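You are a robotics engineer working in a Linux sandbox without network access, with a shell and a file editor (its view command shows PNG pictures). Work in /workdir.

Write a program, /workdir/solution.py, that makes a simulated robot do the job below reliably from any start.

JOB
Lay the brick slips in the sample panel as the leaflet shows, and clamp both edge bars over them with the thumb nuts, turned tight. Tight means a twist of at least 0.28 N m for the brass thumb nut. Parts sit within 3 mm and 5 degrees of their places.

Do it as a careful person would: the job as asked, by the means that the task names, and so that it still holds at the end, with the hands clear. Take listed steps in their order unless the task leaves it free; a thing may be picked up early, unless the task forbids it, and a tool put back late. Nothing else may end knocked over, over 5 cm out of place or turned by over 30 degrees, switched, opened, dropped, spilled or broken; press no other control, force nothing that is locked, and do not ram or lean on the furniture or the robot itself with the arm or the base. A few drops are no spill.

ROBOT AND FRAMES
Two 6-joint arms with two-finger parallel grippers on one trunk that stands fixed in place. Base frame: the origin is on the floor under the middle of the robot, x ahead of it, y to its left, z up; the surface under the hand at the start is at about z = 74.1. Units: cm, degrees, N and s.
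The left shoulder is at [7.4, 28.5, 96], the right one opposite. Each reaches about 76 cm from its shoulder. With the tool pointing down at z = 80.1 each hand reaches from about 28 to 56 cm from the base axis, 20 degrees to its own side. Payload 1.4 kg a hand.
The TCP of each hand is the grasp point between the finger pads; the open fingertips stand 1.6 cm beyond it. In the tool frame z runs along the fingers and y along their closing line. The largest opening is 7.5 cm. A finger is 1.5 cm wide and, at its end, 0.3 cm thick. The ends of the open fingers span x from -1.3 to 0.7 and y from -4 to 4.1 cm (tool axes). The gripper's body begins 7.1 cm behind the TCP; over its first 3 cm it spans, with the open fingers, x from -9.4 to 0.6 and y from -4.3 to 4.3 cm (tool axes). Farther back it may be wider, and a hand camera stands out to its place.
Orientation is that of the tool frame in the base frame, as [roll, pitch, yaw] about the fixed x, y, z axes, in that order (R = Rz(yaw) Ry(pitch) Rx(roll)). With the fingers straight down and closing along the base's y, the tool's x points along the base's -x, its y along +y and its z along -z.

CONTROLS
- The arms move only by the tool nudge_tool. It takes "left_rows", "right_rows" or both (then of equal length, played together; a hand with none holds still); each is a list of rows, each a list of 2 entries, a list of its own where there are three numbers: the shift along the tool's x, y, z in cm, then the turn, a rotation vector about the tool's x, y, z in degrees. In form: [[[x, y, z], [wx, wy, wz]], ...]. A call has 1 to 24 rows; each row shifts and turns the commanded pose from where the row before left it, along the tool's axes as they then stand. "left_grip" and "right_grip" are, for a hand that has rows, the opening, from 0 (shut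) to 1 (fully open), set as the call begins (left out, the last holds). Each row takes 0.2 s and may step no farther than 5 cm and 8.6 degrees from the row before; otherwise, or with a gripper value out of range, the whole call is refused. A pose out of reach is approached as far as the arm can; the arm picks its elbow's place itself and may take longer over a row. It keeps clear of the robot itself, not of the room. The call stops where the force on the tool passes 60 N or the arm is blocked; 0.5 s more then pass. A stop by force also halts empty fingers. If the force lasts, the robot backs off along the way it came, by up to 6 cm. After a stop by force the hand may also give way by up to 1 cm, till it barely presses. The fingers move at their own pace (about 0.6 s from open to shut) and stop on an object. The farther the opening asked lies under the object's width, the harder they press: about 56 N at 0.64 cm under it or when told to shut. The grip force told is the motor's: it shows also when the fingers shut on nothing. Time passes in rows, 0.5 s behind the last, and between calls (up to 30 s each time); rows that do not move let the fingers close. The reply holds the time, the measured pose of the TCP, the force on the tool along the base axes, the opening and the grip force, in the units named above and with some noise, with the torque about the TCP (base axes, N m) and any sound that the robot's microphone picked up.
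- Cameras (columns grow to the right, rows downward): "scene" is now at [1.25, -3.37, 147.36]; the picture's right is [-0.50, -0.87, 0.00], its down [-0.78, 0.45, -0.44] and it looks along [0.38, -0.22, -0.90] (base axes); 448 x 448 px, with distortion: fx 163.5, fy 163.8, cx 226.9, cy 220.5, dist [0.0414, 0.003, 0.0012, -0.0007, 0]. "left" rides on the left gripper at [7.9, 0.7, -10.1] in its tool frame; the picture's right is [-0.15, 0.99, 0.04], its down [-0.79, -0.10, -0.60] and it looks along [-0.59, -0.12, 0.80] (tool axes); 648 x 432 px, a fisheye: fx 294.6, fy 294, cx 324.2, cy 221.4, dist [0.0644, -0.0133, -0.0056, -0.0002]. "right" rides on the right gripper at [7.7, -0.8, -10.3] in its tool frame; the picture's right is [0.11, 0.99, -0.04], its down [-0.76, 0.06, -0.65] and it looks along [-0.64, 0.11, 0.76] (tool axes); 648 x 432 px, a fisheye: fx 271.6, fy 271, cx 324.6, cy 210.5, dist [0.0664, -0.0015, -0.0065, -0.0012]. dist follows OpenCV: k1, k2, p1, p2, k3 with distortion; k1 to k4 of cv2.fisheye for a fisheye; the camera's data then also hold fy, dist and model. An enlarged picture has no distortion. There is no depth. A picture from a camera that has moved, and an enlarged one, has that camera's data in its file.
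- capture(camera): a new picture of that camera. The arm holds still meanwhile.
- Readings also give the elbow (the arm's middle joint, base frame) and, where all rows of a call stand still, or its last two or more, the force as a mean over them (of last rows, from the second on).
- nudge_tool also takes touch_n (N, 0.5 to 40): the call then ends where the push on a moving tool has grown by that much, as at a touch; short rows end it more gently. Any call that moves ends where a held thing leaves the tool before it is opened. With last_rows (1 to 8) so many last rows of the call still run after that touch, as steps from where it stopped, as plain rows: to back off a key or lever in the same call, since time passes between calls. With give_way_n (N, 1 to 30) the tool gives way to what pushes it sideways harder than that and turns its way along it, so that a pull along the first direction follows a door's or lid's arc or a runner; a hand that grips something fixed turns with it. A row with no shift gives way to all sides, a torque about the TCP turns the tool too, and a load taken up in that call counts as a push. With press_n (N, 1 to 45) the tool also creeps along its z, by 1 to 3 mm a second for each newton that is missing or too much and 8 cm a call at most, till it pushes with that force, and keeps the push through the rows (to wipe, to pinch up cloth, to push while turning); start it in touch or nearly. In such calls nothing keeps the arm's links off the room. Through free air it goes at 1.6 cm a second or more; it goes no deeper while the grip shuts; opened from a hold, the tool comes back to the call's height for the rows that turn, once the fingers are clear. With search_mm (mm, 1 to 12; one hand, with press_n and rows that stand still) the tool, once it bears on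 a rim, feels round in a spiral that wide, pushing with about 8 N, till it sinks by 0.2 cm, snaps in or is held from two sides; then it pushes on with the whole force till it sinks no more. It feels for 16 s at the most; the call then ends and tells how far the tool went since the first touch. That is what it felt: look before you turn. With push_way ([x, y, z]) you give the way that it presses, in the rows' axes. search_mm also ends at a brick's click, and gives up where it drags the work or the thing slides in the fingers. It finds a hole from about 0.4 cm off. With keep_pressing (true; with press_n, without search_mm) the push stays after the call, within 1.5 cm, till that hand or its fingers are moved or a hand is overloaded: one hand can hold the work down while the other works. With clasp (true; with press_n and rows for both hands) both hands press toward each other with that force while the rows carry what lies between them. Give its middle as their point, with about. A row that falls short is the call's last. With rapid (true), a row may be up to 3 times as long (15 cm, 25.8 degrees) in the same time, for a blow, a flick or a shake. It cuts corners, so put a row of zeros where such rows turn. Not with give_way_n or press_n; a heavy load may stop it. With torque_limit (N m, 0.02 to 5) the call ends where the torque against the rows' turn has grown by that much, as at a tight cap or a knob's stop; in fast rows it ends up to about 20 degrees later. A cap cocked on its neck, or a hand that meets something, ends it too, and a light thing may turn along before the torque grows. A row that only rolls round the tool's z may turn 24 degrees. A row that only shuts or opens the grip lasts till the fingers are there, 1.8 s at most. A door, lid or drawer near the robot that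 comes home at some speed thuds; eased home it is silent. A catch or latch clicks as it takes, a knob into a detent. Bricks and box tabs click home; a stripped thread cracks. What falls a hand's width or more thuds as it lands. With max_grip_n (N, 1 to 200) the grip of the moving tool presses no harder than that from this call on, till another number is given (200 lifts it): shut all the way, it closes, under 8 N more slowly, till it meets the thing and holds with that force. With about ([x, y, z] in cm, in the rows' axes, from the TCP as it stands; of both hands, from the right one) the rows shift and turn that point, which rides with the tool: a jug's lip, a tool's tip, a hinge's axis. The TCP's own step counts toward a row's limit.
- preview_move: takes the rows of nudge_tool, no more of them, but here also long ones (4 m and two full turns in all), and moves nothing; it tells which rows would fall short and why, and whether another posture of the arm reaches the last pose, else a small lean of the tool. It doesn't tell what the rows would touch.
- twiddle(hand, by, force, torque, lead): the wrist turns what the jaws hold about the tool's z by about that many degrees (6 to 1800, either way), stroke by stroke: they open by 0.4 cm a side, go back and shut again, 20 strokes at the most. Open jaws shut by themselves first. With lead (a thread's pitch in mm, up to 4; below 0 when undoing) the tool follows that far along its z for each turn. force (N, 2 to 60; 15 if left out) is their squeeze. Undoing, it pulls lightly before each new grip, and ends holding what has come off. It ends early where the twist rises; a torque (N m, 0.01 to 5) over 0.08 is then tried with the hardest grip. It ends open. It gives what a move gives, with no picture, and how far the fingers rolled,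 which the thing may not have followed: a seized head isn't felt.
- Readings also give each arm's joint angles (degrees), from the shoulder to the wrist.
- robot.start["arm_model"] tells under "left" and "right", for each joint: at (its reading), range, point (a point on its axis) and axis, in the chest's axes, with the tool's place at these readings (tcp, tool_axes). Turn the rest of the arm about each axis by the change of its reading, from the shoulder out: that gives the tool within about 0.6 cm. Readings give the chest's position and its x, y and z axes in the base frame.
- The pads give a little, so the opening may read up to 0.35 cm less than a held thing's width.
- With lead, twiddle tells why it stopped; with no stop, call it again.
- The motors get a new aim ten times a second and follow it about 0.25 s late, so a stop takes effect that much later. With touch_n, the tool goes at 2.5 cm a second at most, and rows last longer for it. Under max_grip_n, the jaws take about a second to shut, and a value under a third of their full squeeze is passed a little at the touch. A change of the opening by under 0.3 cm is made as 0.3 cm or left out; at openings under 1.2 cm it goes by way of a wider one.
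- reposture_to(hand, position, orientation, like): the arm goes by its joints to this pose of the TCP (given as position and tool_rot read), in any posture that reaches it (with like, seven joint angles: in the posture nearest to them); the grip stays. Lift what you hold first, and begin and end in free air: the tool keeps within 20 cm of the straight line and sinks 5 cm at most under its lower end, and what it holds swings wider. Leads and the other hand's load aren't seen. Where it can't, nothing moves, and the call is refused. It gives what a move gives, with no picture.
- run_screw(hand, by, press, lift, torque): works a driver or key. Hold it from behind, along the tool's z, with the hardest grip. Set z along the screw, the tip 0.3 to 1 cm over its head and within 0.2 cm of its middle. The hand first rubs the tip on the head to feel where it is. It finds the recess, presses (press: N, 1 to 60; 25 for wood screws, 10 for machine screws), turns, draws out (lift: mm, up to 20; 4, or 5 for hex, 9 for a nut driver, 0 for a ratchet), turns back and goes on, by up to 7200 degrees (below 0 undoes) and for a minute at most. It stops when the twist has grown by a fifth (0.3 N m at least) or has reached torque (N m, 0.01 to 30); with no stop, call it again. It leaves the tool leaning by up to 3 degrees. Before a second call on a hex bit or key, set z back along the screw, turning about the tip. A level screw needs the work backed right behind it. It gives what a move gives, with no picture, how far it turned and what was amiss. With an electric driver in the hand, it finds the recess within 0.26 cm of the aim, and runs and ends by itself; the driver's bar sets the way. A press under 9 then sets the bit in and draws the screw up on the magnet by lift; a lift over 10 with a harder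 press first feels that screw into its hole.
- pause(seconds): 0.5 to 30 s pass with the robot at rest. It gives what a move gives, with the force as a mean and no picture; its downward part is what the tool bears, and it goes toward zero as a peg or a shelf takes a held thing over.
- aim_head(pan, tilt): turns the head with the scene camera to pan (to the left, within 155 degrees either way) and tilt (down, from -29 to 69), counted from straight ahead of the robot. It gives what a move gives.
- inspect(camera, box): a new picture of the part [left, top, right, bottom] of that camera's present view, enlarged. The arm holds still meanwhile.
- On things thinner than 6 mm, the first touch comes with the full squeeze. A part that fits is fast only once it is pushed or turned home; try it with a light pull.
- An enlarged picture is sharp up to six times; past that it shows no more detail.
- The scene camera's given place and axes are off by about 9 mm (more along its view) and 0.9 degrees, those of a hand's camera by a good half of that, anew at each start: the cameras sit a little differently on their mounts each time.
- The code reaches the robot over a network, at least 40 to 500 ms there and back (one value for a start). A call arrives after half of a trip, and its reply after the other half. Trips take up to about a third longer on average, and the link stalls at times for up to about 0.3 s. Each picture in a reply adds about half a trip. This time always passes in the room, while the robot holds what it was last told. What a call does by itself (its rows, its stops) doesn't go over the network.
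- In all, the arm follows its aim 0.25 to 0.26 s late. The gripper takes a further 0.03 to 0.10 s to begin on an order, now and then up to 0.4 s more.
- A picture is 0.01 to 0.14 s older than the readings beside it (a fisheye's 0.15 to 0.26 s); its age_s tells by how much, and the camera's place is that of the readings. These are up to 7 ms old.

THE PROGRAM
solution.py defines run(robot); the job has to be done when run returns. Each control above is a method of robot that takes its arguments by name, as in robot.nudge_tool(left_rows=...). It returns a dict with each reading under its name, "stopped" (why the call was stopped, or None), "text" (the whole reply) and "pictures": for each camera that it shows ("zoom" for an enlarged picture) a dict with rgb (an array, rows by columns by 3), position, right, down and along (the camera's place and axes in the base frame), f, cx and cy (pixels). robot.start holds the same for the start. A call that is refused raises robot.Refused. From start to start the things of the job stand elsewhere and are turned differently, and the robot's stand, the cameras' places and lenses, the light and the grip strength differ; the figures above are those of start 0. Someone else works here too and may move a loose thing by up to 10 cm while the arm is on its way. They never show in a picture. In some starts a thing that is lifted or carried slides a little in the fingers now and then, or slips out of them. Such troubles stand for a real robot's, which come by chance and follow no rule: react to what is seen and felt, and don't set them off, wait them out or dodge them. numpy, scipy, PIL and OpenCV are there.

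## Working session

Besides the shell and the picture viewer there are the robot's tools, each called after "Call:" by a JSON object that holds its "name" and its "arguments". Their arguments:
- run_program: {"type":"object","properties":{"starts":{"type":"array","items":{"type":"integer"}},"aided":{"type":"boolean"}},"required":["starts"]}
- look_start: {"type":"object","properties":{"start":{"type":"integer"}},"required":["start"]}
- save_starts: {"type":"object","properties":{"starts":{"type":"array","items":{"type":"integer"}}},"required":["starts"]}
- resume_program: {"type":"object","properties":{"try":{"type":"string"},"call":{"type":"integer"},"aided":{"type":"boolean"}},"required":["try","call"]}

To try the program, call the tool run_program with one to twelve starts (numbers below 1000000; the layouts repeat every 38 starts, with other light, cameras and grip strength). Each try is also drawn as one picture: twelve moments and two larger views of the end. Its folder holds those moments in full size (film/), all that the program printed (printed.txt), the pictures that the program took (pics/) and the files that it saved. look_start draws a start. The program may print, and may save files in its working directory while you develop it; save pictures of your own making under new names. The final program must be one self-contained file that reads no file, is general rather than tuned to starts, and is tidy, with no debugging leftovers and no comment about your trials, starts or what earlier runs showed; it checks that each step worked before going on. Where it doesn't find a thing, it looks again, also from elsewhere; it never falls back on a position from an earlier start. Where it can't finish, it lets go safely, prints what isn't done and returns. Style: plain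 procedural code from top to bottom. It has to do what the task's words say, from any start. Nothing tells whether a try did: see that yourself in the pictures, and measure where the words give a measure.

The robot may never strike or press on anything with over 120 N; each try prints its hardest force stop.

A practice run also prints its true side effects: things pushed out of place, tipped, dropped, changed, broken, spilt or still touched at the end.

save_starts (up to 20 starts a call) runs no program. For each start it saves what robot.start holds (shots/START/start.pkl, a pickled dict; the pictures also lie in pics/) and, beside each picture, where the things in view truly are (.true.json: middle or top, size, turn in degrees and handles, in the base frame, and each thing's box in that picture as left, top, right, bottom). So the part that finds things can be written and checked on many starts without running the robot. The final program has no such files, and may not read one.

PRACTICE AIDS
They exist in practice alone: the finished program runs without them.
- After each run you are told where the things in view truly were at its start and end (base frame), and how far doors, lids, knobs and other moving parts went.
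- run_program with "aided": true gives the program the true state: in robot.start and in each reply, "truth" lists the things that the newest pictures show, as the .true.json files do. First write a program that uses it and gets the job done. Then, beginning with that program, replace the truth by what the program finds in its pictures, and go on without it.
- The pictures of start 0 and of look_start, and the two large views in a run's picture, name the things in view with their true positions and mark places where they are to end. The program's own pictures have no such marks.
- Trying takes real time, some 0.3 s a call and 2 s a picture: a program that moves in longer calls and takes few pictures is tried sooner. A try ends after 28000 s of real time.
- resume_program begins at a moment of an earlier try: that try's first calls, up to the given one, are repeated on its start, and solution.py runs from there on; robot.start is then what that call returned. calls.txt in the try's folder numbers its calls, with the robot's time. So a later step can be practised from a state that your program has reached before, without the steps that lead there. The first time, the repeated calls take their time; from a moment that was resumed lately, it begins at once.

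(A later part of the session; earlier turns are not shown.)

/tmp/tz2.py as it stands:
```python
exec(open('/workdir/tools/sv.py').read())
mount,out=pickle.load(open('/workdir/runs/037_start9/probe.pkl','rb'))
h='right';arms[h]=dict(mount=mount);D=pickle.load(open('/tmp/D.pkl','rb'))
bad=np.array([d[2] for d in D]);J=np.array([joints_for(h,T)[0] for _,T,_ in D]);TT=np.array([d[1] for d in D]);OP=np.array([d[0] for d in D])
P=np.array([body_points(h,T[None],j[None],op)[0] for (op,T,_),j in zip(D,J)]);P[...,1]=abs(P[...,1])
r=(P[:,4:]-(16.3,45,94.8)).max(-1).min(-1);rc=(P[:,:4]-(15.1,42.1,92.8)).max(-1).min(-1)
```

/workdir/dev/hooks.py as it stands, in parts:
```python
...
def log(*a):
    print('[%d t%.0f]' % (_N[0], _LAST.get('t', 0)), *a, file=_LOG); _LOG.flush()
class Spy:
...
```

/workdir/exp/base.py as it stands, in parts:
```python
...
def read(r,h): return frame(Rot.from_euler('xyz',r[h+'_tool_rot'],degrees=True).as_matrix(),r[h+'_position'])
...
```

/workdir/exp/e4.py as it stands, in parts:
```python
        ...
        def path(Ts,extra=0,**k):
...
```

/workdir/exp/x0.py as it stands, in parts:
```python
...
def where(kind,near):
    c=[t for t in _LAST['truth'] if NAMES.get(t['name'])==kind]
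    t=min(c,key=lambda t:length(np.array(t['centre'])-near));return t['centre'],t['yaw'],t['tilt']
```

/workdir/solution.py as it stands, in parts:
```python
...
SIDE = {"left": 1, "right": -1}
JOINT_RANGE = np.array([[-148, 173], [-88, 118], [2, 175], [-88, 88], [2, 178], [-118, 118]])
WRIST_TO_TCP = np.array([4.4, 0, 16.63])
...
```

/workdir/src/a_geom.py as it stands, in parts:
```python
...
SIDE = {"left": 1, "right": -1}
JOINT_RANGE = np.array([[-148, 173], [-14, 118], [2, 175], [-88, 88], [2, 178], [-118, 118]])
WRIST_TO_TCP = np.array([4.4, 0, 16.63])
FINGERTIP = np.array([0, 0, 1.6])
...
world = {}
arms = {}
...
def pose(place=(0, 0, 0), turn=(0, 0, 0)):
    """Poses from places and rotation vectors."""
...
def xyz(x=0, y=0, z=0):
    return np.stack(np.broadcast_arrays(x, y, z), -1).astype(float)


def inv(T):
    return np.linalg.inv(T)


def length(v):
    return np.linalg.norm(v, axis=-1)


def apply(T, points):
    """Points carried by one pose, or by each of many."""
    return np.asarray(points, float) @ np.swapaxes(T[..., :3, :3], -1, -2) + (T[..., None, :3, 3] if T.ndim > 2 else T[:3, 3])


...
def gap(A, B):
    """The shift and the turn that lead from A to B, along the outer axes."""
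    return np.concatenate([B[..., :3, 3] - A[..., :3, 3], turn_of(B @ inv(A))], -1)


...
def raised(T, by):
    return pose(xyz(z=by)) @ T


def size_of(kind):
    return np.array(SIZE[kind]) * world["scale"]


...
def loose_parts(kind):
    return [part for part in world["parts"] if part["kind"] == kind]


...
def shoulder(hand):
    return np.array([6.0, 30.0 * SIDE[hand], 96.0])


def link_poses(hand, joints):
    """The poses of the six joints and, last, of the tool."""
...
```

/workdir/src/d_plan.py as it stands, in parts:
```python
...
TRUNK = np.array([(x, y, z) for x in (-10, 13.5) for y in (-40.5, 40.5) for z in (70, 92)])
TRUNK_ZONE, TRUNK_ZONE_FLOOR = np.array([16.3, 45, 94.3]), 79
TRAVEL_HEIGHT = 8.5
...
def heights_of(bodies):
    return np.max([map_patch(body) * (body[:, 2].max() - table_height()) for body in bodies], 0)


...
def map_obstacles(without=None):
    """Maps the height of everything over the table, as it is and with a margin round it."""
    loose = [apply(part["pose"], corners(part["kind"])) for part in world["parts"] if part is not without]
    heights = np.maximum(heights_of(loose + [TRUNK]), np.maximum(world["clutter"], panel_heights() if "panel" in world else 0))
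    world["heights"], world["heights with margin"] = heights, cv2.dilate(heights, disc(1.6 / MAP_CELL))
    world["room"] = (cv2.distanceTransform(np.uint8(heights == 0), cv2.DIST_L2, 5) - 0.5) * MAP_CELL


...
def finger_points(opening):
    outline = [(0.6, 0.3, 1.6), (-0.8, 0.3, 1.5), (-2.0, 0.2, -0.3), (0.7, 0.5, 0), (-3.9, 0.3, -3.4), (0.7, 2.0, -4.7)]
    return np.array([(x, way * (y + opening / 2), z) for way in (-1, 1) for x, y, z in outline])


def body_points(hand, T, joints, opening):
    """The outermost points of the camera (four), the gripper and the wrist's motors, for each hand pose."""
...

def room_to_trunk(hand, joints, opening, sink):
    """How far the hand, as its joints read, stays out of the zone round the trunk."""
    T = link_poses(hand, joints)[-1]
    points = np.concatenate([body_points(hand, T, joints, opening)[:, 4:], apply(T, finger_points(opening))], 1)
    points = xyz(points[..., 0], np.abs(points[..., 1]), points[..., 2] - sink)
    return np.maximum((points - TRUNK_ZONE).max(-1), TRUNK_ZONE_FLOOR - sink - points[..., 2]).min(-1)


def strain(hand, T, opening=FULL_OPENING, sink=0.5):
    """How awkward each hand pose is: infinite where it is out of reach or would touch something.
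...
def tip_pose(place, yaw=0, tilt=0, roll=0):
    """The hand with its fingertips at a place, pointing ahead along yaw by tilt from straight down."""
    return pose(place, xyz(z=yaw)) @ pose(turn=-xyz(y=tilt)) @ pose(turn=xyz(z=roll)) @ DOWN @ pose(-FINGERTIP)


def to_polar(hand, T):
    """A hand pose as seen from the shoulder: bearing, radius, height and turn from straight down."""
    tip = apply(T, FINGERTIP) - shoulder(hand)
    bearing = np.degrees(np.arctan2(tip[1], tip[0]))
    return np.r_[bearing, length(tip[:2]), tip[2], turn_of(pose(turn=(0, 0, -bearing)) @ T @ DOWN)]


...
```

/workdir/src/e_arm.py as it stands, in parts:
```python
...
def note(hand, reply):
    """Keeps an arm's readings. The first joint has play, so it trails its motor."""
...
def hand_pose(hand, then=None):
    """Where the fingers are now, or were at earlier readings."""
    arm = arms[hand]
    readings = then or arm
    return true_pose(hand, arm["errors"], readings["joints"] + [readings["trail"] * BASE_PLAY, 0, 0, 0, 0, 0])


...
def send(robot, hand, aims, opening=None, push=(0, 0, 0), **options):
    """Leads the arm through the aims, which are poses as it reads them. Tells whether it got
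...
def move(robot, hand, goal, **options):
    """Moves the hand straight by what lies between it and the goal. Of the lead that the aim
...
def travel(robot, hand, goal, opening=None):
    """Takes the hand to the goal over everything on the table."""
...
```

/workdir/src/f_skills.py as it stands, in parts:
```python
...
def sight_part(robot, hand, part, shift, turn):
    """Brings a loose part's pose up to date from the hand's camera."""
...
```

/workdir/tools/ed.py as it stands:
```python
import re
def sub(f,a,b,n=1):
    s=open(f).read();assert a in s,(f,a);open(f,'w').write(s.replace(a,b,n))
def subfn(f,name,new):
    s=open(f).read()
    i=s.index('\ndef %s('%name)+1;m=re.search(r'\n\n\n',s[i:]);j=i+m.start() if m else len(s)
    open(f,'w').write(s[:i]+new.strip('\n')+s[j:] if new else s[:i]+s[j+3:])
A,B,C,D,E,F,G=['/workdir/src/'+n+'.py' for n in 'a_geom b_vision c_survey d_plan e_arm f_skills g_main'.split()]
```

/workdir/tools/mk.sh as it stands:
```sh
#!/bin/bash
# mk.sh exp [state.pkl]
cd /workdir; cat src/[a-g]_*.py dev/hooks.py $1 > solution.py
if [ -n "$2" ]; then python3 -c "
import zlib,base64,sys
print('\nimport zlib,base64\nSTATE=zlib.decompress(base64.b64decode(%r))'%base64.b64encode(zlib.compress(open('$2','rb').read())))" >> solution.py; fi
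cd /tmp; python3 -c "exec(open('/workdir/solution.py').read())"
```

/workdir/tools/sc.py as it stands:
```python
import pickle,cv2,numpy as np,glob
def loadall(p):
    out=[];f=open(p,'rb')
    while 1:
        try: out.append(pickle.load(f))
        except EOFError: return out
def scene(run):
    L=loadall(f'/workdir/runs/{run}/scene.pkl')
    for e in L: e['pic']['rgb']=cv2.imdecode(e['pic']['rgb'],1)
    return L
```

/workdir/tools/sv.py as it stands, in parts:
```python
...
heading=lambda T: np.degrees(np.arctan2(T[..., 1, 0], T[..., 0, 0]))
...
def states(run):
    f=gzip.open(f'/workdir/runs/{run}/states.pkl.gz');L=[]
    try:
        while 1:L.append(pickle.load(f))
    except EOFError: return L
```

View /tmp/a.png

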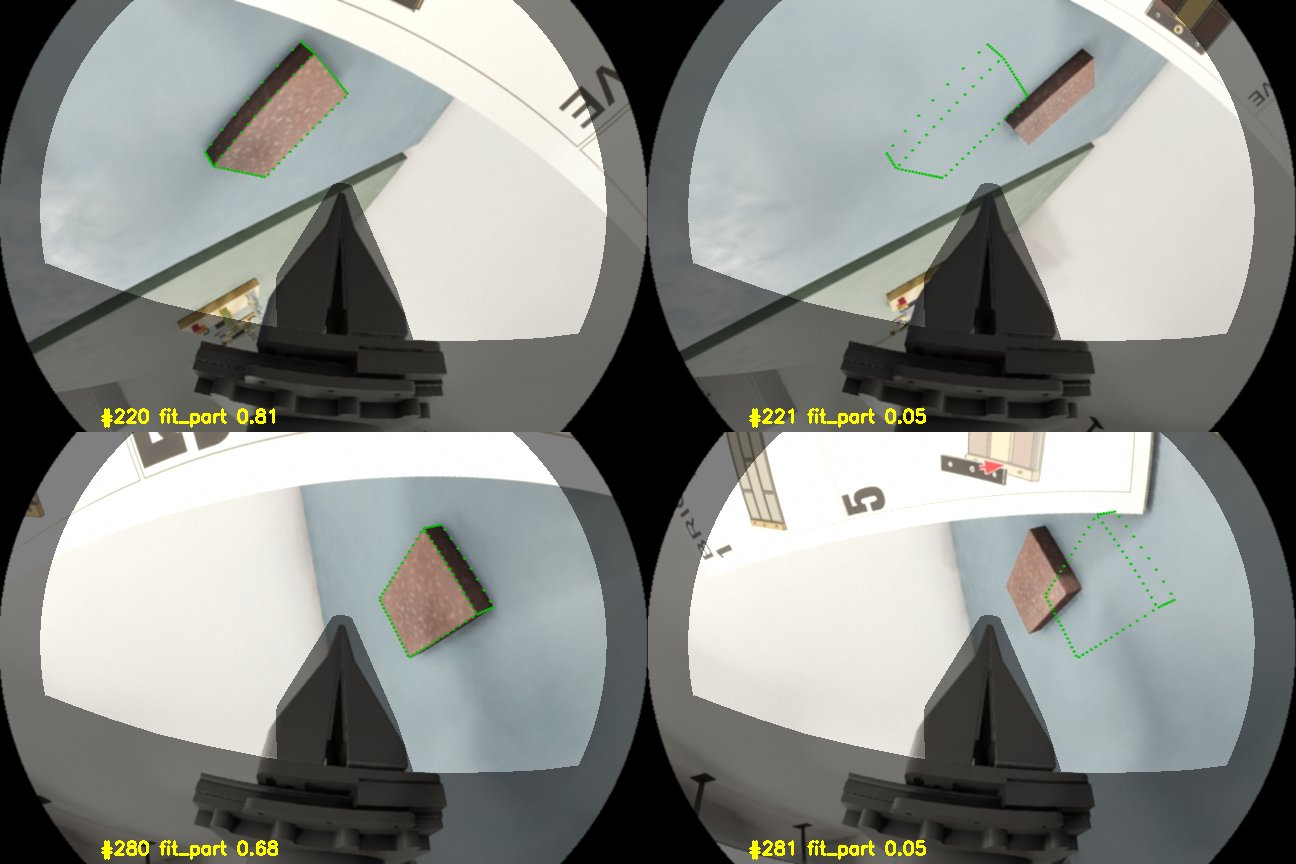

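```bash
cd /workdir && grep -l STATE exp/*; tail -n +31 tools/sv.py; cat > exp/s1.py <<'E'

def resume(robot):
    w,a=pickle.loads(STATE);world.clear();world.update(w);arms.update(a)
    for h in SIDE: note(h,robot.start);arms[h].setdefault('barred',[])
    map_obstacles()
def draw2(robot, hand, touch, shift, N, lat):
    arm = arms[hand]
    move(robot, hand, raised(touch, 1.2))
    move(robot, hand, raised(touch, -0.2), touch_n=25)
    send(robot, hand, [arm["aim"]] * int(N/2+1), push=xyz(z=-N));f0=_LAST['rep'][hand+'_force'];z0=apply(hand_pose(hand)-touch,FINGERTIP)
    aims = [pose(share * shift) @ arm["aim"] for share in np.linspace(0, 1, int(5 + length(shift) / 0.7))]
    send(robot, hand, aims, push=xyz(z=-N) + lat * shift / length(shift));f1=_LAST['rep'][hand+'_force'];z1=apply(hand_pose(hand)-touch,FINGERTIP)
    send(robot, hand, [arm["aim"]] * int(N/2+1))
    gone = apply(hand_pose(hand) - touch, FINGERTIP) * [1, 1, 0]
    move(robot, hand, raised(hand_pose(hand), 5.5))
    return gone,f0,f1,z0,z1
def run(robot):
    resume(robot);robot=Spy(robot);h='right'
    part=min(loose_parts('half slip'),key=lambda p:p['pose'][1,3]);map_obstacles(part)
    for tilt,roll,N,lat,sg in ((0,0,7,4,-1),(50,60,7,4,1),(50,60,14,9,1),(0,0,7,4,-1),(50,90,7,4,1),(45,0,7,4,1),(0,0,7,4,-1),(50,30,7,4,1),(62,75,7,4,1),(0,0,7,4,-1),(42,60,7,4,1),(30,90,7,4,1),(0,0,7,4,-1),(50,105,7,4,1),(62,90,14,9,1)):
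        spot=apply(part['pose'],xyz(z=size_of('half slip')[2]));b=to_polar(h,tip_pose(spot))[0]
        press=inv(part['pose'])@tip_pose(spot,b,tilt,roll)
        if not np.isfinite(strain(h,(part['pose']@press)[None],0)[0]):
            roll=-roll;press=inv(part['pose'])@tip_pose(spot,b,tilt,roll)
            if not np.isfinite(strain(h,(part['pose']@press)[None],0)[0]): log('RES skip',tilt,roll);continue
        travel(robot,h,raised(part['pose']@press,5),0);sight_part(robot,h,part,.8,3)
        before=part['pose'];shift=-sg*(2 if sg>0 else 3)*xyz(np.cos(np.radians(b)),np.sin(np.radians(b)))
        gone,f0,f1,z0,z1=draw2(robot,h,before@press,shift,N,lat)
        part['pose']=pose(gone*.6)@before;sight_part(robot,h,part,1.0,8)
        log('RES',tilt,roll,N,(-(before@press)[2,:3]),'finger',gone[:2],'part',gap(before,part['pose'])[[0,1,5]],f0,f1,z0,z1[2].round(2))
E
cat > tools/st.py <<'E'
import sys,pickle,gzip
run,n=sys.argv[1],int(sys.argv[2]);f=gzip.open(f'/workdir/runs/{run}/states.pkl.gz')
while True:
    k,w,a=pickle.load(f)
    if k==n: break
pickle.dump((w,a),open('/tmp/state.pkl','wb'))
E
grep ADVANCE runs/038_start6/out.txt | tr '\n' ' '; python3 tools/st.py 038_start6 379 && tools/mk.sh exp/s1.py /tmp/state.pkl
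```

```text
exp/x7.py
exp/x8.py
exp/x9.py
    v=head_view(None);world['table tint']=table_colour(v)-top_colour(v,'panel',world['panel'])
    if not os.environ.get('ROUGH'): set_scale(pan['size'][0]/45.2)
    P=tpose(pan);map_obstacles()
    if P[:3,0]@world['panel'][:3,0]<0: P=P@pose(turn=(0,0,180))
    if k: pics,tr=case(s,k)
    r=world['scale']/(pan['size'][0]/45.2);out=[]
    for t in tr:
        if t['name'] in NAMES:
            T=inv(P)@tpose(t);T[:3,3]*=r;out.append((NAMES[t['name']],world['panel']@T))
    return out
def draw_world(v):
    im=v['rgb'][...,::-1].copy();im[v['usable']==0]//=2
    col=dict(zip(KINDS,[(0,255,255),(0,0,255),(255,0,255),(255,255,0),(0,255,0)]))
    for p in world['parts']: cv2.polylines(im,[np.int32(project(v,apply(p['pose'],corners(p['kind'])[4:])).round())],True,col[p['kind']],2)
    for m,c in ((world['table'],(0,200,0)),(world['clutter']>0,(255,0,0))):
        for o in cv2.findContours(np.uint8(m),cv2.RETR_LIST,1)[0]:
            P=MAP_CORNER+MAP_CELL*o[:,0,::-1];cv2.polylines(im,[np.int32(project(v,xyz(*P.T,table_height())))],True,c,2)
    return im[500:110:-1,::-1].copy()
def compare(tp):
    miss=[(k,T[:2,3].round().tolist()) for k,T in tp if not any(p['kind']==k and length(gap(T,p['pose'])[:3])<1.3 for p in world['parts']) and T[2,3]<table_height()+.5]
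    extra=[(p['kind'],p['pose'][:3,3].round(1).tolist()) for p in world['parts'] if not any(p['kind']==k and length(gap(T,p['pose'])[:3])<1.3 for k,T in tp)]
    err=[min([length(gap(T,p['pose'])[:3]) for k,T in tp]) for p in world['parts']]
    return 'miss',miss,'extra',extra,'err %.2f'%max(err+[0])
import gzip
def states(run):
    f=gzip.open(f'/workdir/runs/{run}/states.pkl.gz');L=[]
    try:
        while 1:L.append(pickle.load(f))
    except EOFError: return L
[61 t148] ADVANCE yellow slip [93 t209] ADVANCE yellow slip [133 t283] ADVANCE red slip [165 t339] ADVANCE red slip [174 t358] ADVANCE red slip [183 t374] ADVANCE red slip [232 t452] ADVANCE half slip [270 t517] ADVANCE half slip [307 t585] ADVANCE half slip [324 t616] ADVANCE half slip [342 t654] ADVANCE half slip [360 t694] ADVANCE half slip [370 t721] ADVANCE half slip [379 t739] ADVANCE half slip [420 t804] ADVANCE half slip [432 t828] ADVANCE half slip [452 t871] ADVANCE half slip [467 t908] ADVANCE half slip [485 t942] ADVANCE half slip [504 t988] ADVANCE half slip [523 t1035] ADVANCE half slip 
```

Call:
{"name": "resume_program", "arguments": {"try": "038_start6", "call": 379, "aided": true}}

```text
start 6: the program ran to its end; ended at 881 s after 82 calls; force stops 0; side effects: none; picture: runs/040_start6/film.png
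truly, at the start (base frame, cm): sample panel middle [37.1, -26.7, 76.8], turned -95.0 degrees; yellow brick slip middle [45.7, 20.8, 75.5], turned -20.0 degrees; yellow brick slip middle [26.5, -54.9, 75.5], turned 10.0 degrees; red brick slip middle [28.8, -66.2, 75.5], turned 171.0 degrees; red brick slip middle [21.7, -39.3, 75.5], turned -96.0 degrees; brown half slip middle [75.1, -8.8, 75.5], turned -128.0 degrees; brown half slip middle [43.4, 9.0, 75.5], turned -80.0 degrees; brown half slip middle [64.9, -66.7, 75.5], turned -138.0 degrees; brown half slip middle [45.8, -68.7, 75.5], turned 3.0 degrees; edge bar middle [22.2, -17.3, 75.3], turned -4.0 degrees; edge bar middle [29.2, 10.4, 75.3], turned -7.0 degrees; brass thumb nut middle [57.7, -16.1, 75.5], turned 34.0 degrees; brass thumb nut middle [59.4, -20.9, 75.5], turned 169.0 degrees
truly, at the end (base frame, cm): sample panel middle [37.1, -26.7, 76.8], turned -95.0 degrees; yellow brick slip middle [38.0, -17.3, 76.6], turned -95.0 degrees; yellow brick slip middle [36.3, -36.1, 76.6], turned -95.0 degrees; red brick slip middle [43.4, -27.2, 76.6], turned -95.0 degrees; red brick slip middle [30.8, -26.1, 76.6], turned 85.0 degrees; brown half slip middle [75.1, -8.8, 75.5], turned -128.0 degrees; brown half slip middle [32.2, -12.0, 76.6], turned -95.0 degrees; brown half slip middle [44.6, -58.5, 75.5], turned -140.0 degrees; brown half slip middle [42.1, -41.4, 76.6], turned -95.0 degrees; edge bar middle [22.2, -17.3, 75.3], turned -4.0 degrees; edge bar middle [29.2, 10.4, 75.3], turned -7.0 degrees; brass thumb nut middle [57.7, -16.1, 75.5], turned 34.0 degrees; brass thumb nut middle [59.4, -20.9, 75.5], turned 169.0 degrees; leaflet middle [70.7, -37.9, 87.7], turned -95.0 degrees
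```

```bash
cd /workdir && grep -E "RES|STOP|SOUND" runs/040_start6/out.txt | cut -c1-220
```

```text
[0 t0] RES skip 0 0
[9 t754] RES 50 60 7 [0.39 0.66 0.64] finger [-1.3   0.91] part [ 0.34 -0.11  0.23] [-2.2, 2.4, 11.4] [2.1, -2.9, 6.6] [ 0.23 -0.1   0.13] 0.0
[18 t770] RES 50 60 14 [0.38 0.66 0.64] finger [-1.66  0.99] part [-2.07  1.05 -0.13] [0.1, 0.4, 14.1] [3.9, -3.6, 15.4] [ 0.1   0.07 -0.22] -0.53
[18 t770] RES skip 0 0
[27 t784] RES 50 90 7 [0.   0.77 0.64] finger [-1.63  0.97] part [ 0.12  0.09 -0.06] [-3.0, 1.4, 9.4] [2.4, -1.5, 5.8] [ 0.06  0.1  -0.04] -0.19
[27 t784] RES skip 45 0
[27 t784] RES skip 0 0
[36 t800] RES 50 30 7 [0.66 0.38 0.65] finger [-1.54  0.78] part [ 0.07 -0.09  0.01] [0.7, 0.0, 8.0] [0.9, -2.4, 9.3] [ 0.25 -0.31  0.27] 0.11
[36 t800] RES skip 62 -75
[36 t800] RES skip 0 0
[45 t814] RES 42 60 7 [0.33 0.58 0.74] finger [-1.36  1.  ] part [-1.45  0.81 -1.87] [-2.1, 1.8, 9.6] [3.7, -2.9, 7.1] [ 0.22 -0.08  0.13] 0.02
[54 t828] RES 30 90 7 [-0.    0.5   0.87] finger [-1.44  0.9 ] part [-1.41  0.81  0.05] [-0.3, 1.6, 10.3] [2.4, -3.4, 6.4] [ 0.06  0.17 -0.07] -0.17
[63 t845] RES 0 0 7 [-0. -0.  1.] finger [ 2.72 -2.04] part [ 3.28 -2.53  0.23] [4.3, -3.1, 10.0] [-7.5, 4.4, 7.9] [ 0.1  -0.08 -0.07] -0.05
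[73 t864] RES 50 -105 7 [-0.2  -0.74  0.64] finger [-1.22  1.22] part [ 0.05 -0.34 -0.31] [-2.4, 0.9, 10.6] [3.5, -1.5, 6.5] [ 0.18 -0.13  0.11] -0.0
[82 t880] RES 62 -90 14 [ 0.   -0.88  0.47] finger [-1.29  1.05] part [-1.47  1.36  0.22] [-3.1, 2.2, 15.6] [3.8, -3.2, 13.8] [-0.07 -0.1  -0.43] -0.7
```

```bash
cd /workdir && grep -h " travel " runs/03[3-8]*/out.txt | python3 -c "
import sys,re,numpy as np
for l in sys.stdin:
    a=re.findall(r'\[([^]]*)\]',l)
    if len(a)>2:
        j=np.array(a[2].split(),float);p=np.array(a[1].split(),float)
        if j[1]<-6 or (p[0]<21 and p[2]<90): print(l.split()[3],p,j)
" | head -40; cat > /tmp/q.py <<'E'
import sys;sys.argv=sys.argv[:1]+sys.argv[1:]
exec(open('/workdir/tools/simplan.py').read())
for p in loose_parts('edge bar'): print(p['pose'][:3,3],heading(p['pose']))
E
python3 /tmp/q.py 9; python3 /tmp/q.py 34
```

```text
left [19.74 21.33 82.63] [ 31.   9. 137.  46.  84. -27.]
right [20.74 -7.82 82.11] [ 51.  27. 112.  49.  78.  -7.]
right [ 19.   -32.3   90.96] [  9. -30. 141.  70.  90. -77.]
left [19.   31.7  90.96] [ 10. -30. 139.  70.  90. -80.]
right [ 20.81 -32.06  90.96] [ 10. -28. 140.  68.  90. -92.]
right [ 19.   -44.3   90.96] [-54.  -8. 126.  62.  90.  39.]
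left [19.   31.7  90.96] [ 10. -30. 140.  70.  90. -81.]
right [ 19.   -32.3   90.96] [ 10. -30. 141.  70.  89. -78.]
right [ 20.81 -44.54  90.96] [-53.  -7. 126.  62.  90.  55.]
left [19.   31.7  90.96] [ 11. -30. 140.  70.  90. -80.]
right [ 20.81 -32.06  90.96] [  9. -28. 140.  69.  89. -92.]
left [20.81 31.46 90.96] [ 10. -28. 139.  69.  89. -96.]
right [ 19.  -22.2  96.1] [ 16. -30. 135.  74.  89. 102.]
left [20.69 -5.12 85.33] [ 68.  39.  85.  57.  88. -23.]
right [ 20.81 -32.12  91.35] [-23. -26. 138.  71.  91.  86.]
right [ 22.5  -20.95  91.35] [ 42. -14. 130.  67.  89. -74.]
left [22.5  17.18 91.35] [ 49. -12. 127.  65.  89. -72.]
right [ 22.5  -32.82  91.35] [-22. -24. 136.  71.  92. 103.]
right [ 22.5  -20.95  91.35] [ 42. -14. 130.  67.  89. -75.]
left [19.   18.12 91.35] [ 50. -15. 128.  67.  88. -41.]
right [ 20.81 -32.12  91.35] [-21. -26. 137.  72.  91.  87.]
right [ 22.5  -20.95  91.35] [ 41. -14. 130.  67.  89. -74.]
left [22.5  17.18 91.35] [ 48. -12. 127.  66.  89. -73.]
right [ 20.81 -32.12  91.35] [-22. -25. 137.  71.  91.  87.]
right [ 22.5  -20.95  91.35] [ 42. -14. 130.  68.  89. -74.]
left [22.5  17.18 91.35] [ 48. -11. 127.  66.  89. -73.]
right [ 20.81 -32.12  91.35] [-22. -25. 137.  71.  91.  87.]
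right [ 22.5  -20.95  91.35] [ 42. -15. 130.  67.  89. -74.]
left [22.5  17.18 91.35] [ 48. -12. 126.  66.  89. -72.]
right [ 19.62 -12.23  80.37] [ 48.  22. 121.  50.  79. -10.]
right [ 20.81 -32.12  91.35] [-21. -25. 137.  71.  91.  88.]
right [ 22.5  -20.95  91.35] [ 42. -15. 130.  67.  89. -74.]
left [19.   18.12 91.35] [ 49. -15. 129.  67.  89. -41.]
left [20.91  6.86 80.27] [ 49.  35. 104.  63.  66. -41.]
left [20.55 19.68 80.36] [ 13.  19. 133.  59.  81.  90.]
right [ 22.5  -28.79  91.47] [  24.  -29.  138.   70.   90. -100.]
right [ 22.5  -42.66  91.47] [-49. -14. 129.  64.  91.  67.]
right [ 19.   -37.23  91.98] [ -3. -35. 138.  76.  93. -96.]
left [25.65 25.73 81.66] [  5. -10. 148.  40. 100.  77.]
right [ 20.94 -32.5   80.8 ] [-12.  16. 134.  59. 100.  77.]
9  Y:R-1,L1, R:R0,R2, H:L-2,R-2,R2,L2, E:d12/10,d12/6,d8/2,L-3,ROOMSTUCK no edge bar can be reached 8s
[ 17.45 -39.86  72.69] 85.70929880246378
34  Y:R-1,L-1, R:R-0,L1, H:L-2,R-2,L0,R3, E:d12/6,L-0,ROOMSTUCK no edge bar can be reached 7s
[ 17.51 -35.24  77.51] 83.59470546224081
```

```bash
cd /workdir && cat > /tmp/tz3.py <<'E'
exec(open('/tmp/tz2.py').read())
F=np.array([apply(T,finger_points(op)) for op,T,_ in D]);F[...,1]=abs(F[...,1])
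Q=np.concatenate([P[:,4:],F],1)
r=np.maximum((Q-(16.3,45,94.8)).max(-1),79-Q[...,2]).min(-1)
d=length(P[:,:4,:2]-(6,30)).min(1)
for i in np.argsort(d):
    if r[i]>.3 and rc[i]>-1 and d[i]<11.5: print(i,bad[i],d[i].round(1),rc[i].round(1),P[i,:4,2].min().round(1),J[i].round())
E
python3 /tmp/tz3.py
```

```text
233 True 2.0 2.3 95.1 [ 18. -22. 146.  51. 113.  18.]
796 True 2.9 2.4 95.2 [-20. -36. 147.  46.  98.  16.]
843 True 4.0 1.1 93.9 [  5. -16. 145.  45.  75. -11.]
570 False 4.5 6.9 99.7 [-37. -21. 135.  60.  80. -14.]
522 True 4.7 0.3 93.1 [-31. -17. 146.  39.  81.  -5.]
123 True 4.9 -0.2 92.6 [-20. -18. 149.  38.  90. -12.]
845 False 5.6 4.0 96.8 [ -9. -23. 139.  47. 101.  15.]
214 False 6.4 0.2 93.0 [-22. -33. 152.  35.  87.  25.]
374 False 6.5 5.6 98.4 [-24. -17. 137.  53.  96. -14.]
117 False 7.1 5.6 98.4 [ 12.  -9. 139.  56.  84.  25.]
749 False 7.2 6.7 99.5 [-34.  -5. 131.  60.  88. -12.]
562 False 7.2 1.7 94.5 [-35.  -8. 138.  44. 103.  14.]
837 False 7.6 2.7 95.5 [-36. -40. 150.  45.  83.  33.]
523 False 8.1 6.2 99.0 [-41. -17. 132.  51.  90. -14.]
236 True 8.4 -0.9 80.7 [ 12.   7. 158.  -8.  71.  -8.]
548 False 8.5 -0.2 92.6 [-37.  -7. 138.  42.  61. -19.]
849 False 8.6 1.4 94.2 [-27.  18. 132.  52.  78.  -5.]
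72 False 8.7 4.0 96.8 [-13.   5. 131.  58.  80. -17.]
159 False 8.7 -0.8 85.7 [  7.   7. 146.  20. 110.  20.]
694 False 8.8 0.4 93.2 [-32.   5. 140.  43.  92. -20.]
426 False 8.9 4.9 97.7 [-28. -25. 141.  51.  89. -30.]
287 False 8.9 -0.2 86.4 [-33.  11. 147.  20.  90.  26.]
396 False 9.0 5.9 98.7 [ 34.  -7. 130.  54.  91. -13.]
336 False 9.1 -0.6 87.8 [-14.  17. 139.  28.  88.   3.]
846 False 9.1 -0.4 87.3 [ 14.  16. 143.  27.  89. -20.]
440 False 9.3 2.3 95.1 [-17. -10. 139.  45.  95.  30.]
495 False 9.3 3.1 95.9 [-46. -17. 142.  42.  83.  30.]
294 False 9.4 2.0 94.8 [-32. -25. 148.  39.  82.  35.]
272 False 9.4 3.2 96.0 [-25.   0. 131.  48.  92.  15.]
10 False 9.5 1.5 94.3 [-47.   3. 133.  44.  90.  -7.]
482 False 9.5 0.4 91.5 [-35. -21. 148.  29.  99.  30.]
362 False 9.7 0.2 87.5 [ -8.  21. 137.  29.  95.   1.]
624 False 9.7 3.9 96.7 [-23.  -9. 131.  46.  85.  -9.]
296 True 9.7 -0.5 82.5 [-42.   8. 152.   3. 104.  22.]
507 False 9.8 0.7 88.3 [-15.  19. 136.  33.  95.  18.]
16 False 9.8 0.7 83.6 [-24.   9. 150.  14. 107.  34.]
675 False 9.8 -0.3 86.9 [-30.  18. 138.  25.  91.  10.]
781 False 9.9 6.7 99.5 [-46.   5. 127.  62.  89.  21.]
315 False 9.9 0.1 86.3 [-19.  -3. 154.  13.  90.  32.]
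830 False 9.9 0.4 88.3 [-23.  19. 143.  30.  85.  30.]
571 False 9.9 -0.8 86.8 [ -7.  15. 143.  23.  90. -18.]
681 False 10.0 0.9 86.2 [-28.  14. 144.  19.  89.  23.]
754 False 10.0 2.1 94.9 [-25.  -6. 139.  44.  90.  31.]
531 False 10.1 -0.3 92.5 [-38.  18. 130.  46.  77.  -4.]
515 False 10.1 0.9 83.2 [ 21.  15. 148.  13.  78. -24.]
475 False 10.1 1.0 85.0 [-21.  12. 146.  14.  94.  23.]
344 False 10.2 1.0 83.4 [ 22.   6. 154.   4.  84. -23.]
835 False 10.2 0.1 92.9 [ -8.  10. 141.  36. 113. -20.]
509 False 10.2 0.1 85.2 [-15.   7. 152.  14.  95.  35.]
470 False 10.4 1.2 84.9 [-37.  11. 147.  15.  97.  29.]
800 False 10.5 -0.1 87.4 [-32.  20. 136.  28.  92.   9.]
529 False 10.5 -0.6 89.8 [-19.  34. 130.  44.  97. -10.]
189 False 10.5 1.3 94.1 [-28. -18. 144.  33.  94. -24.]
516 False 10.6 1.5 85.3 [-15.  15. 141.  18.  97.  18.]
378 False 10.6 0.6 88.2 [ -7.  29. 132.  40.  82. -16.]
274 False 10.7 1.4 92.5 [ 20.  17. 143.  36. 115. -24.]
157 False 10.7 -0.2 92.6 [-57.  10. 132.  41.  88.  17.]
819 False 10.9 2.4 95.2 [-69.   8. 128.  48.  88.   4.]
253 False 10.9 1.7 84.3 [-34.   1. 155.   2.  89.  27.]
311 False 10.9 1.7 92.3 [ 18.  19. 135.  40. 109. -16.]
641 False 11.0 5.0 97.8 [ 18. -19. 140.  51.  88.  42.]
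691 False 11.1 2.0 92.9 [  7.   6. 134.  40.  90.  23.]
498 False 11.1 2.9 95.7 [-24.   5. 129.  48.  91. -11.]
763 False 11.1 2.4 95.2 [-23.   1. 130.  43.  95.  -9.]
518 False 11.2 1.8 87.5 [ 18.  24. 139.  23. 115. -16.]
299 False 11.3 3.0 95.8 [-64.   2. 129.  47.  90. -15.]
521 False 11.3 2.1 88.6 [-14.  30. 128.  40.  97.  14.]
119 False 11.3 -0.9 89.2 [-78.   2. 139.  31.  72. -22.]
280 False 11.3 2.2 87.4 [-29.  19. 139.  26.  85.  26.]
448 False 11.3 3.3 96.1 [-36.   5. 128.  49.  89.  21.]
51 False 11.3 -0.2 88.1 [  1.  18. 143.  25. 101. -26.]
686 False 11.3 2.2 86.8 [-40.  15. 143.  23.  90.  32.]
770 False 11.4 -0.3 92.4 [ 27.  12. 133.  40.  85.  21.]
786 False 11.4 -0.9 86.1 [-46.  12. 146.  17.  93. -25.]
278 False 11.4 1.9 88.5 [ -0.  26. 131.  35.  85.  17.]
712 False 11.5 0.4 91.4 [  1.  -2. 144.  37.  87. -34.]
397 False 11.5 0.5 86.7 [-30.  20. 135.  25.  90.   5.]
488 False 11.5 2.1 92.4 [ -9.  17. 128.  44. 100.   5.]
```

```bash
cd /workdir && python3 - <<'E'
import sys;sys.path.insert(0,'tools')
from ed import *
sub(A,"[-14, 118], [2, 175]","[-88, 118], [2, 175]")
sub(D,"""    heights = np.maximum(heights_of(loose + [TRUNK]), np""","""    shoulders = [shoulder(hand) + xyz((-4, 4, 4, -4), (-4, -4, 4, 4), 4) for hand in SIDE]
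    heights = np.maximum(heights_of(loose + shoulders + [TRUNK]), np""")
E
python3 /tmp/q.py 9; python3 /tmp/q.py 34; python3 /tmp/q.py 32;python3 /tmp/q.py 16; grep -h -A8 "ADVANCE edge" runs/038_start34/out.txt | grep -v fit# | head -30|cut -c1-150;  grep -h -B8 "SLID" runs/036_start9/out.txt | grep -E "travel|SLID"
```

```text
9  Y:R-1,L1, R:R0,R1, H:L-2,R-2,R1,L2, E:d12/10,d12/6,d8/2,L-3,ROOMSTUCK no edge bar can be reached 8s
[ 17.45 -39.86  72.69] 85.70929880246378
34  Y:R-1,L-1, R:R-0,L1, H:L-2,R-2,L0,R1, E:d12/6,L-0,ROOMSTUCK no edge bar can be reached 7s
[ 17.51 -35.24  77.51] 83.59470546224081
32  Y:R-1,L2, R:R0,L4, H:R-2,R-2,L-1,L3, E:d12/7,d8/3,R-3,d12/10,d11/7,d8/2,L-3, T:s5,R-3,s10,L-3, 11s
16  Y:L-1,s9,R1, R:R0,R2, H:L-2,R-2,L-2,d8/2,R-2, E:d12/6,d12/3,R1,d12/9,d8/6,d8/2,L-3, T:R-3,s5,L-3, 10s
[375 t683] ADVANCE edge bar
[378 t700]   travel left 3 [20.7  -5.2  85.37] [ 68.  39.  85.  56.  88. -23.]
[380 t702]   move [-0.13 -0.23  0.02 -0.06  0.25 -0.24] lead [-0.08 -0.16  0.04] [0.0, -0.6, 3.6]
[382 t703]   move [ 0.06 -0.23  0.01 -0.2   0.16 -0.05] lead [-0.01 -0.39  0.05] [-0.5, 1.4, 1.2]
[382 t703]   settle True 1 [ 0.06 -0.23  0.08 -0.2   0.16 -0.05]
[383 t705]   move [-0.11  0.09  0.06 -0.2   0.16 -0.12] lead [-0.11 -0.28  0.12] [0.2, 0.7, 1.2]
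[385 t709]   move [ 0.21 -0.32  0.8  -1.1  -0.5   0.07] lead [-0.02 -0.71  1.  ] [-0.4, -0.3, -4.1]
--
[407 t733] ADVANCE edge bar
[409 t744]   travel left 2 [ 1.49 55.61 97.6 ] [-98.   9. 102.  71.  90.   1.]
[411 t752]   travel right 2 [ 17.78 -37.15  84.85] [-24.  21. 130.  56. 101.  21.]
[413 t754]   move [ 0.08 -0.08 -0.    0.16  0.1   0.07] lead [ 0.13 -0.07  0.02] [-1.3, -0.7, 2.0]
[414 t755]   move [ 0.22 -0.08 -0.29 -0.56 -1.01 -0.5 ] lead [ 0.38 -0.11 -0.27] [-0.1, 2.0, 4.8]
[418 t765]   move [ 0.1  -0.55  0.74 -0.86  0.68  0.91] lead [ 0.39 -0.06  0.34] [-0.4, -0.6, -3.0]
[418 t765]   DRAWN [ -0.16 -12.32   0.  ]
--
[419 t765] ADVANCE edge bar
[420 t769]   travel right 1 [ 17.25 -47.31  85.52] [-66.  11. 129.  45.  84.  26.]
[422 t771]   move [ 0.01 -0.23 -0.01 -0.07  0.18  0.22] lead [ 0.08 -0.19  0.03] [-0.6, 1.3, 1.5]
[424 t772]   move [ 0.02 -0.28  0.1  -0.79  0.03 -0.24] lead [ 0.1  -0.47  0.13] [0.0, 4.3, 1.4]
[425 t774]   move [-0.06  0.12  0.08  0.11 -0.2   0.39] lead [ 0.02 -0.36  0.2 ] [-1.0, 3.3, 0.9]
[425 t774]   settle True 2 [-0.06  0.12  0.16  0.11 -0.2   0.39]
[426 t775]   move [-0.02  0.23 -0.19  0.51  0.11 -0.22] lead [ 0.05 -0.09  0.01] [-0.5, 1.5, 2.0]
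[568 t1200]   travel left 2 [ 1.49 55.61 97.6 ] [-100.    9.   92.   79.   91.   -1.]
[570 t1211]   travel right 2 [ 19.62 -12.23  80.37] [ 48.  22. 121.  50.  79. -10.]
[578 t1223] SLID right edge bar 10 [ 1.25 11.93  0.  ] [20.77 -1.46]
[579 t1226]   travel right 1 [21.4  0.9 80.4] [57. 42. 87. 61. 78. 14.]
[587 t1236] SLID right edge bar 9 [0.52 4.97 0.  ] [21.41  4.46]
[590 t1249]   travel right 3 [  1.49 -55.61  97.6 ] [-97.   7.  98.  79.  90.   6.]
[593 t1260]   travel left 3 [22.05  6.61 80.56] [ 46.  30. 109.  53.  79.  15.]
[601 t1271] SLID left edge bar 11 [2.5  4.33 0.  ] [23.5   9.18]
```

```bash
cd /workdir && cat > /tmp/tz3.py <<'E'
exec(open('/tmp/tz2.py').read())
F=np.array([apply(T,finger_points(op)) for op,T,_ in D]);F[...,1]=abs(F[...,1])
Q=np.concatenate([P,F],1)
T0=np.eye(4)
loc=apply(inv(TT[-1]),Q[-1]*[1,-1,1])
for k in range(Q.shape[1]):
    q=Q[~bad,k];row=[]
    for z0,z1 in ((74,78),(78,81),(81,84),(84,87),(87,90),(90,92),(92,94),(94,96)):
        m=(q[:,1]<41)&(q[:,2]>z0)&(q[:,2]<z1);row.append('%5.1f'%q[m,0].min() if m.any() else '     ')
    print(k,loc[k].round(1),' '.join(row))
for i in (970,972,980,990,998): print(i,bad[i],TT[i][:3,3],[(k,Q[i,k].round(1).tolist()) for k in np.argsort(Q[i,:,0])[:4]])
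E
python3 /tmp/tz3.py | sed 's/np.int64//g'
```

```text
0 [ 9.4 -2.  -9.6]        20.6  16.5   8.8   8.1   8.9  10.0   5.2
1 [ 9.4  0.4 -9.6]              17.1   8.8   8.3   8.4   7.3   6.9
2 [ 10.9  -2.  -11.5]              20.7  10.2   7.4   5.4   7.4   8.8
3 [ 10.9   0.4 -11.5]              23.1   9.6   6.9   7.2   5.3   7.6
4 [-9.4 -2.6 -5. ]  22.0  17.8  17.8  16.6  17.1  15.4  18.7   9.1
5 [-9.4 -4.3 -7.3]        23.5  16.5  15.1  23.5  21.0  18.5  19.6
6 [-9.4  2.5 -5. ]  18.1  16.4  17.6  17.0  18.1  15.6  11.5  12.2
7 [-9.4  4.3 -7.3]        20.0  16.5  17.0  17.5  18.3  18.1  13.1
8 [-4.4 -2.6 -5. ]  28.6  17.3  17.1  16.5  15.9  18.8  13.0  12.0
9 [-4.4 -4.3 -7.3]        22.5  17.1  15.7  15.2  14.5  18.5  12.5
10 [-4.4  2.5 -5. ]  21.9  18.5  16.4  18.0  17.9  17.3  14.4  13.3
11 [-4.4  4.3 -7.3]        22.0  17.7  17.5  17.0  15.9  15.1  15.0
12 [ 0.6 -2.6 -5. ]        18.1  16.1  15.9  15.0  14.7  11.5   8.8
13 [ 0.6 -4.3 -7.3]        22.6  16.2  16.0  14.5  14.0  13.2   9.8
14 [ 0.6  2.5 -5. ]        17.2  16.2  17.0  16.2  15.0  11.2  12.5
15 [ 0.6  4.3 -7.3]              16.4  15.9  14.8  16.5  12.7  12.6
16 [ 1.5 -0.  -4. ]        16.5  16.7  16.7  16.4  13.0  12.2  12.3
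17 [ 1.2 -0.  -8. ]              16.9  16.6  16.6  18.0  16.5  12.3
18 [  2.5  -0.  -19. ]                                      19.2  15.5
19 [ -5.1 -11.  -13.6]              35.1  33.1  32.6  30.3  31.9  30.0
20 [ -4.7 -11.  -19.6]                          37.5  34.2  34.5  32.9
21 [ -7.9 -10.9 -16.9]              37.4  35.6  33.2  31.7  30.6  28.1
22 [ -1.9 -11.1 -16.4]                    37.1  34.9  34.2  31.8  31.3
23 [ -0.6  -5.2 -16.3]                          31.1  28.4  25.8  24.9
24 [ -8.6  -4.8 -16.9]                    32.8  28.6  27.7  25.6  23.1
25 [  0.   -4.2 -24.3]                                            34.6
26 [ -7.9  -3.8 -24.9]                                      35.2  34.5
27 [  0.4   3.8 -24.3]                                                
28 [ -7.6   4.1 -24.9]                                                
29 [ -0.4   3.8 -14.3]                          17.6  15.3  15.0  15.3
30 [ -8.4   4.2 -14.9]                          18.1  16.8  17.7  16.8
31 [ 0.6 -0.3  1.6]  15.3  16.1  16.3  14.5   9.0  15.1  19.5      
32 [-0.8 -0.3  1.5]  16.5  17.2  17.0  16.2  10.7  14.4  24.6      
33 [-2.  -0.2 -0.3]  17.7  18.3  17.7  17.1  11.2  12.4  14.6  24.0
34 [ 0.7 -0.5  0. ]  15.1  16.0  16.6  16.1   9.0  12.9  15.4      
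35 [-3.9 -0.3 -3.4]  20.6  19.2  19.0  18.4  17.8  14.5  14.3  11.0
36 [ 0.7 -2.  -4.7]        17.1  16.5  16.4  15.6  14.3   9.3  11.1
37 [0.6 0.3 1.6]  15.0  15.8  16.0  14.9  11.0  11.2            
38 [-0.8  0.3  1.5]  16.2  17.0  17.2  16.4  11.9  15.9            
39 [-2.   0.2 -0.3]  17.4  18.7  18.2  17.5  13.9  13.0  16.7      
40 [0.7 0.5 0. ]  15.5  16.2  16.5  16.5  11.5  11.3  15.4      
41 [-3.9  0.3 -3.4]  22.2  18.3  19.6  19.1  18.4  15.1  14.9  14.5
42 [ 0.7  2.  -4.7]        17.2  16.4  16.6  16.3  15.6  11.6  12.5
970 True [ 17.25 -36.    86.  ] [((3), [12.4, 46.4, 96.9]), ((1), [12.9, 44.8, 95.1]), ((2), [13.4, 48.1, 95.6]), ((0), [14.0, 46.5, 93.9])]
972 True [ 17.25 -40.    86.  ] [((3), [12.4, 50.4, 96.9]), ((1), [12.9, 48.8, 95.1]), ((2), [13.4, 52.1, 95.6]), ((0), [14.0, 50.5, 93.9])]
980 True [ 17.25 -36.    83.  ] [((3), [12.4, 46.4, 93.9]), ((1), [12.9, 44.8, 92.1]), ((2), [13.4, 48.1, 92.6]), ((0), [14.0, 46.5, 90.9])]
990 True [ 17. -36.  80.] [((3), [12.1, 46.4, 90.9]), ((1), [12.7, 44.8, 89.1]), ((2), [13.2, 48.1, 89.6]), ((0), [13.7, 46.5, 87.9])]
998 True [ 18.25 -30.    77.  ] [((3), [13.4, 40.4, 87.9]), ((1), [13.9, 38.8, 86.1]), ((2), [14.4, 42.1, 86.6]), ((0), [15.0, 40.5, 84.9])]
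```

```bash
cd /workdir && cat > /tmp/tz3.py <<'E'
exec(open('/tmp/tz2.py').read())
F=np.array([apply(T,finger_points(op)) for op,T,_ in D]);F[...,1]=abs(F[...,1])
Q=np.concatenate([P,F],1);d=length(P[:,:4,:2]-(6,30)).min(1)
use=(rc>0)&(d>5.6);print(use.sum(),(use&bad).sum())
import itertools
for name,idx in (('all',np.arange(4,43)),('notips',[k for k in range(4,43) if k not in (31,32,37,38)])):
    R=[]
    for X,Y,Z,Z0 in itertools.product((15.5,16,16.3,16.6,17),(42,43,44,45,46),(86,87,88,89,90,92,94),(70,76,78,80)):
        q=Q[use][:,idx];r=np.maximum((q-(X,Y,Z)).max(-1),Z0-q[...,2]).min(-1);b=bad[use]
        R.append((3*((r>0)&b).sum()+((r<=0)&~b).sum(),((r>0)&b).sum(),((r<=0)&~b).sum(),X,Y,Z,Z0,r[b].max().round(1),r[~b].min().round(1)))
    for x in sorted(R)[:6]: print(name,*x)
E
python3 /tmp/tz3.py | sed 's/np.int64//g'
```

```text
663 132
all 95 11 62 16.6 44 86 78 3.6 -0.7
all 96 10 66 16.6 44 86 70 3.6 -1.6
all 96 10 66 16.6 44 86 76 3.6 -1.1
all 96 16 48 16.3 44 87 78 3.7 -0.9
all 96 19 39 16.3 44 86 78 3.7 -0.6
all 98 12 62 16.6 44 86 80 3.6 -0.7
notips 106 14 64 16.6 44 87 70 4.0 -1.1
notips 106 14 64 16.6 44 87 76 4.0 -1.1
notips 107 12 71 16.6 44 88 70 3.4 -1.1
notips 107 12 71 16.6 44 88 76 3.4 -1.1
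notips 107 15 62 16.6 44 87 78 4.0 -0.9
notips 108 9 81 16.6 45 87 70 4.0 -1.6
```

```bash
cd /workdir && cat > /tmp/tz3.py <<'E'
exec(open('/tmp/tz2.py').read())
F=np.array([apply(T,finger_points(op)) for op,T,_ in D]);F[...,1]=abs(F[...,1])
Q=np.concatenate([P,F],1);d=length(P[:,:4,:2]-(6,30)).min(1)
use=(rc>0)&(d>5.6)
rr=np.maximum((Q-(16.3,44,87)).max(-1),78-Q[...,2]);r=rr[:,4:].min(1)
for i in np.where(use&bad&(r>0))[0]:
    k=4+rr[i,4:].argmin();c=rr[i,:4].argmin()
    print(i,OP[i].round(1),TT[i][:3,3].round(1),J[i].round(),r[i].round(1),k,Q[i,k].round(1),'cam',Q[i,c].round(1))
print(np.histogram(r[use&bad],np.arange(-2,1.1,.3))[0],np.histogram(r[use&~bad],np.arange(-2,1.1,.3))[0],np.arange(-2,1.1,.3))
E
python3 /tmp/tz3.py | sed 's/np.int64//g'
```

```text
21 7.5 [ 15.7 -37.3  90.5] [-51. -36. 146.  63.  92.  50.] 1.6 31 [11.9 36.2 88.6] cam [15.  26.6 98.9]
152 7.5 [ 15.3 -49.3  77. ] [-71.   2. 160.  -2.  92.  43.] 0.8 13 [11.1 44.8 82.8] cam [16.7 37.3 83.1]
195 7.5 [ 20.7 -41.9  76.9] [-55.  38. 122.  47.  79.  28.] 0.0 36 [15.4 44.  81.7] cam [19.2 38.4 89.9]
197 7.5 [ 24.8 -39.3  78.3] [-31.  -1. 157.   8.  72. -49.] 3.7 15 [20.  36.3 84.7] cam [12.9 43.1 83.3]
218 7.5 [ 15.5 -29.5  91.7] [ -3. -50. 147.  77.  72. -90.] 2.6 37 [11.7 29.3 89.6] cam [13.7 41.3 97.8]
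429 7.5 [ 18.1 -52.   77. ] [ -65.    8.  154.    6.   70. -109.] 0.3 10 [14.9 44.3 80.8] cam [ 8.  58.2 83.2]
497 0.0 [ 24.1 -37.6  77. ] [-17.  -2. 165.  -2.  85. -52.] 2.5 15 [18.8 34.4 82.8] cam [13.5 42.7 83.4]
700 0.0 [ 17.  -47.8  77.1] [-36.  12. 153.  17. 102. -93.] 0.5 11 [16.8 40.7 83.4] cam [13.1 53.8 88.4]
858 0.0 [ 17.5 -41.3  85.2] [-36.  19. 124.  69.  84. -71.] 0.0 37 [16.3 40.8 84.1] cam [13.2 50.1 94.4]
867 5.4 [ 16.2 -30.   89. ] [-33. -17. 145.  66.  80.  40.] 0.4 32 [13.4 31.1 87.4] cam [ 15.3  23.8 100.8]
889 5.4 [ 19.8 -40.   83. ] [-48.  14. 132.  50.  84.  26.] 0.2 34 [16.5 40.2 83.3] cam [18.8 33.8 94.8]
915 0.0 [ 14.8 -30.   89. ] [-37. -20. 147.  67.  81.  37.] 0.3 38 [15.1 30.3 87.3] cam [ 13.8  23.8 100.8]
933 0.0 [ 17.2 -30.   83. ] [-31.  -4. 152.  46.  80.  42.] 0.1 8 [16.4 36.1 86.6] cam [16.3 23.8 94.8]
935 0.0 [ 17.2 -36.   83. ] [-46.   5. 143.  48.  84.  28.] 0.1 8 [16.4 42.1 86.6] cam [16.3 29.8 94.8]
937 0.0 [ 17. -40.  83.] [-53.  10. 136.  49.  86.  21.] 0.0 34 [16.3 39.5 83.2] cam [16.  33.8 94.8]
939 0.0 [ 17. -43.  83.] [-57.  15. 130.  51.  87.  17.] 0.0 34 [16.3 42.5 83.2] cam [16.  36.8 94.8]
[ 1  6 10 23 28 42 12  3  2  1] [ 0  0  0  1  2 25 25 39 28 28] [-2.  -1.7 -1.4 -1.1 -0.8 -0.5 -0.2  0.1  0.4  0.7  1. ]
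```

```bash
cd /workdir && python3 - <<'E'
import sys;sys.path.insert(0,'tools')
from ed import *
sub(A,"[-88, 118], [2, 175]","[-37, 118], [2, 175]")
sub(D,"np.array([16.3, 45, 94.3]), 79","np.array([16.3, 44.6, 87.5]), 78")
subfn(D,'room_to_trunk','''
def room_to_trunk(hand, joints, opening, sink):
    """How far the hand, as its joints read, stays out of the zone round the trunk."""
    T = link_poses(hand, joints)[-1]
    points = np.concatenate([body_points(hand, T, joints, opening), apply(T, finger_points(opening))], 1)
    beyond = xyz(points[..., 0], np.abs(points[..., 1]), points[..., 2] - sink) - TRUNK_ZONE
    beyond[:, :4] += 1
    return np.maximum(beyond.max(-1), TRUNK_ZONE_FLOOR - points[..., 2]).min(-1)
''')
E
for s in 9 34 32 16 13 17; do python3 /tmp/q.py $s; done
```

```text
9  Y:R-1,L1, R:R0,R1, H:L-2,R-2,R1,L2, E:d12/10,d12/7,d8/3,L-3,ROOMSTUCK no edge bar can be reached 7s
[ 17.45 -39.86  72.69] 85.70929880246378
34  Y:R-1,L-1, R:R-0,L1, H:L-2,R-2,L0,R1, E:d12/6,L-1,ROOMSTUCK no edge bar can be reached 7s
[ 17.51 -35.24  77.51] 83.59470546224081
32  Y:R-1,R3, R:R0,L4, H:R-2,R-2,L-1,L3, E:d12/8,d8/3,R-2,d12/11,d11/7,d8/2,L-3, T:s5,R-3,s10,L-3, 11s
16  Y:L-1,s9,R2, R:R0,R2, H:L-2,R-2,L-2,d8/2,R-2, E:d12/6,d12/4,R1,d12/9,d8/6,d8/2,L-3, T:R-3,s5,L-3, 10s
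13  Y:R-1,ROOMs14,d12/6,d11/3,R2, R:L5,s10,R3, H:L-2,L-2,R-2,R0, E:R-3,d12/10,d12/7,d5/2,L-3, T:L-3,s4,R-3, 9s
17  Y:R-1,d3/9,d5/8,L3, R:R-0,L3, H:L-2,L-1,R0,R4, E:R-0,d12/9,s17,L-3, T:s6,L-3,s6,R-3, 9s
```

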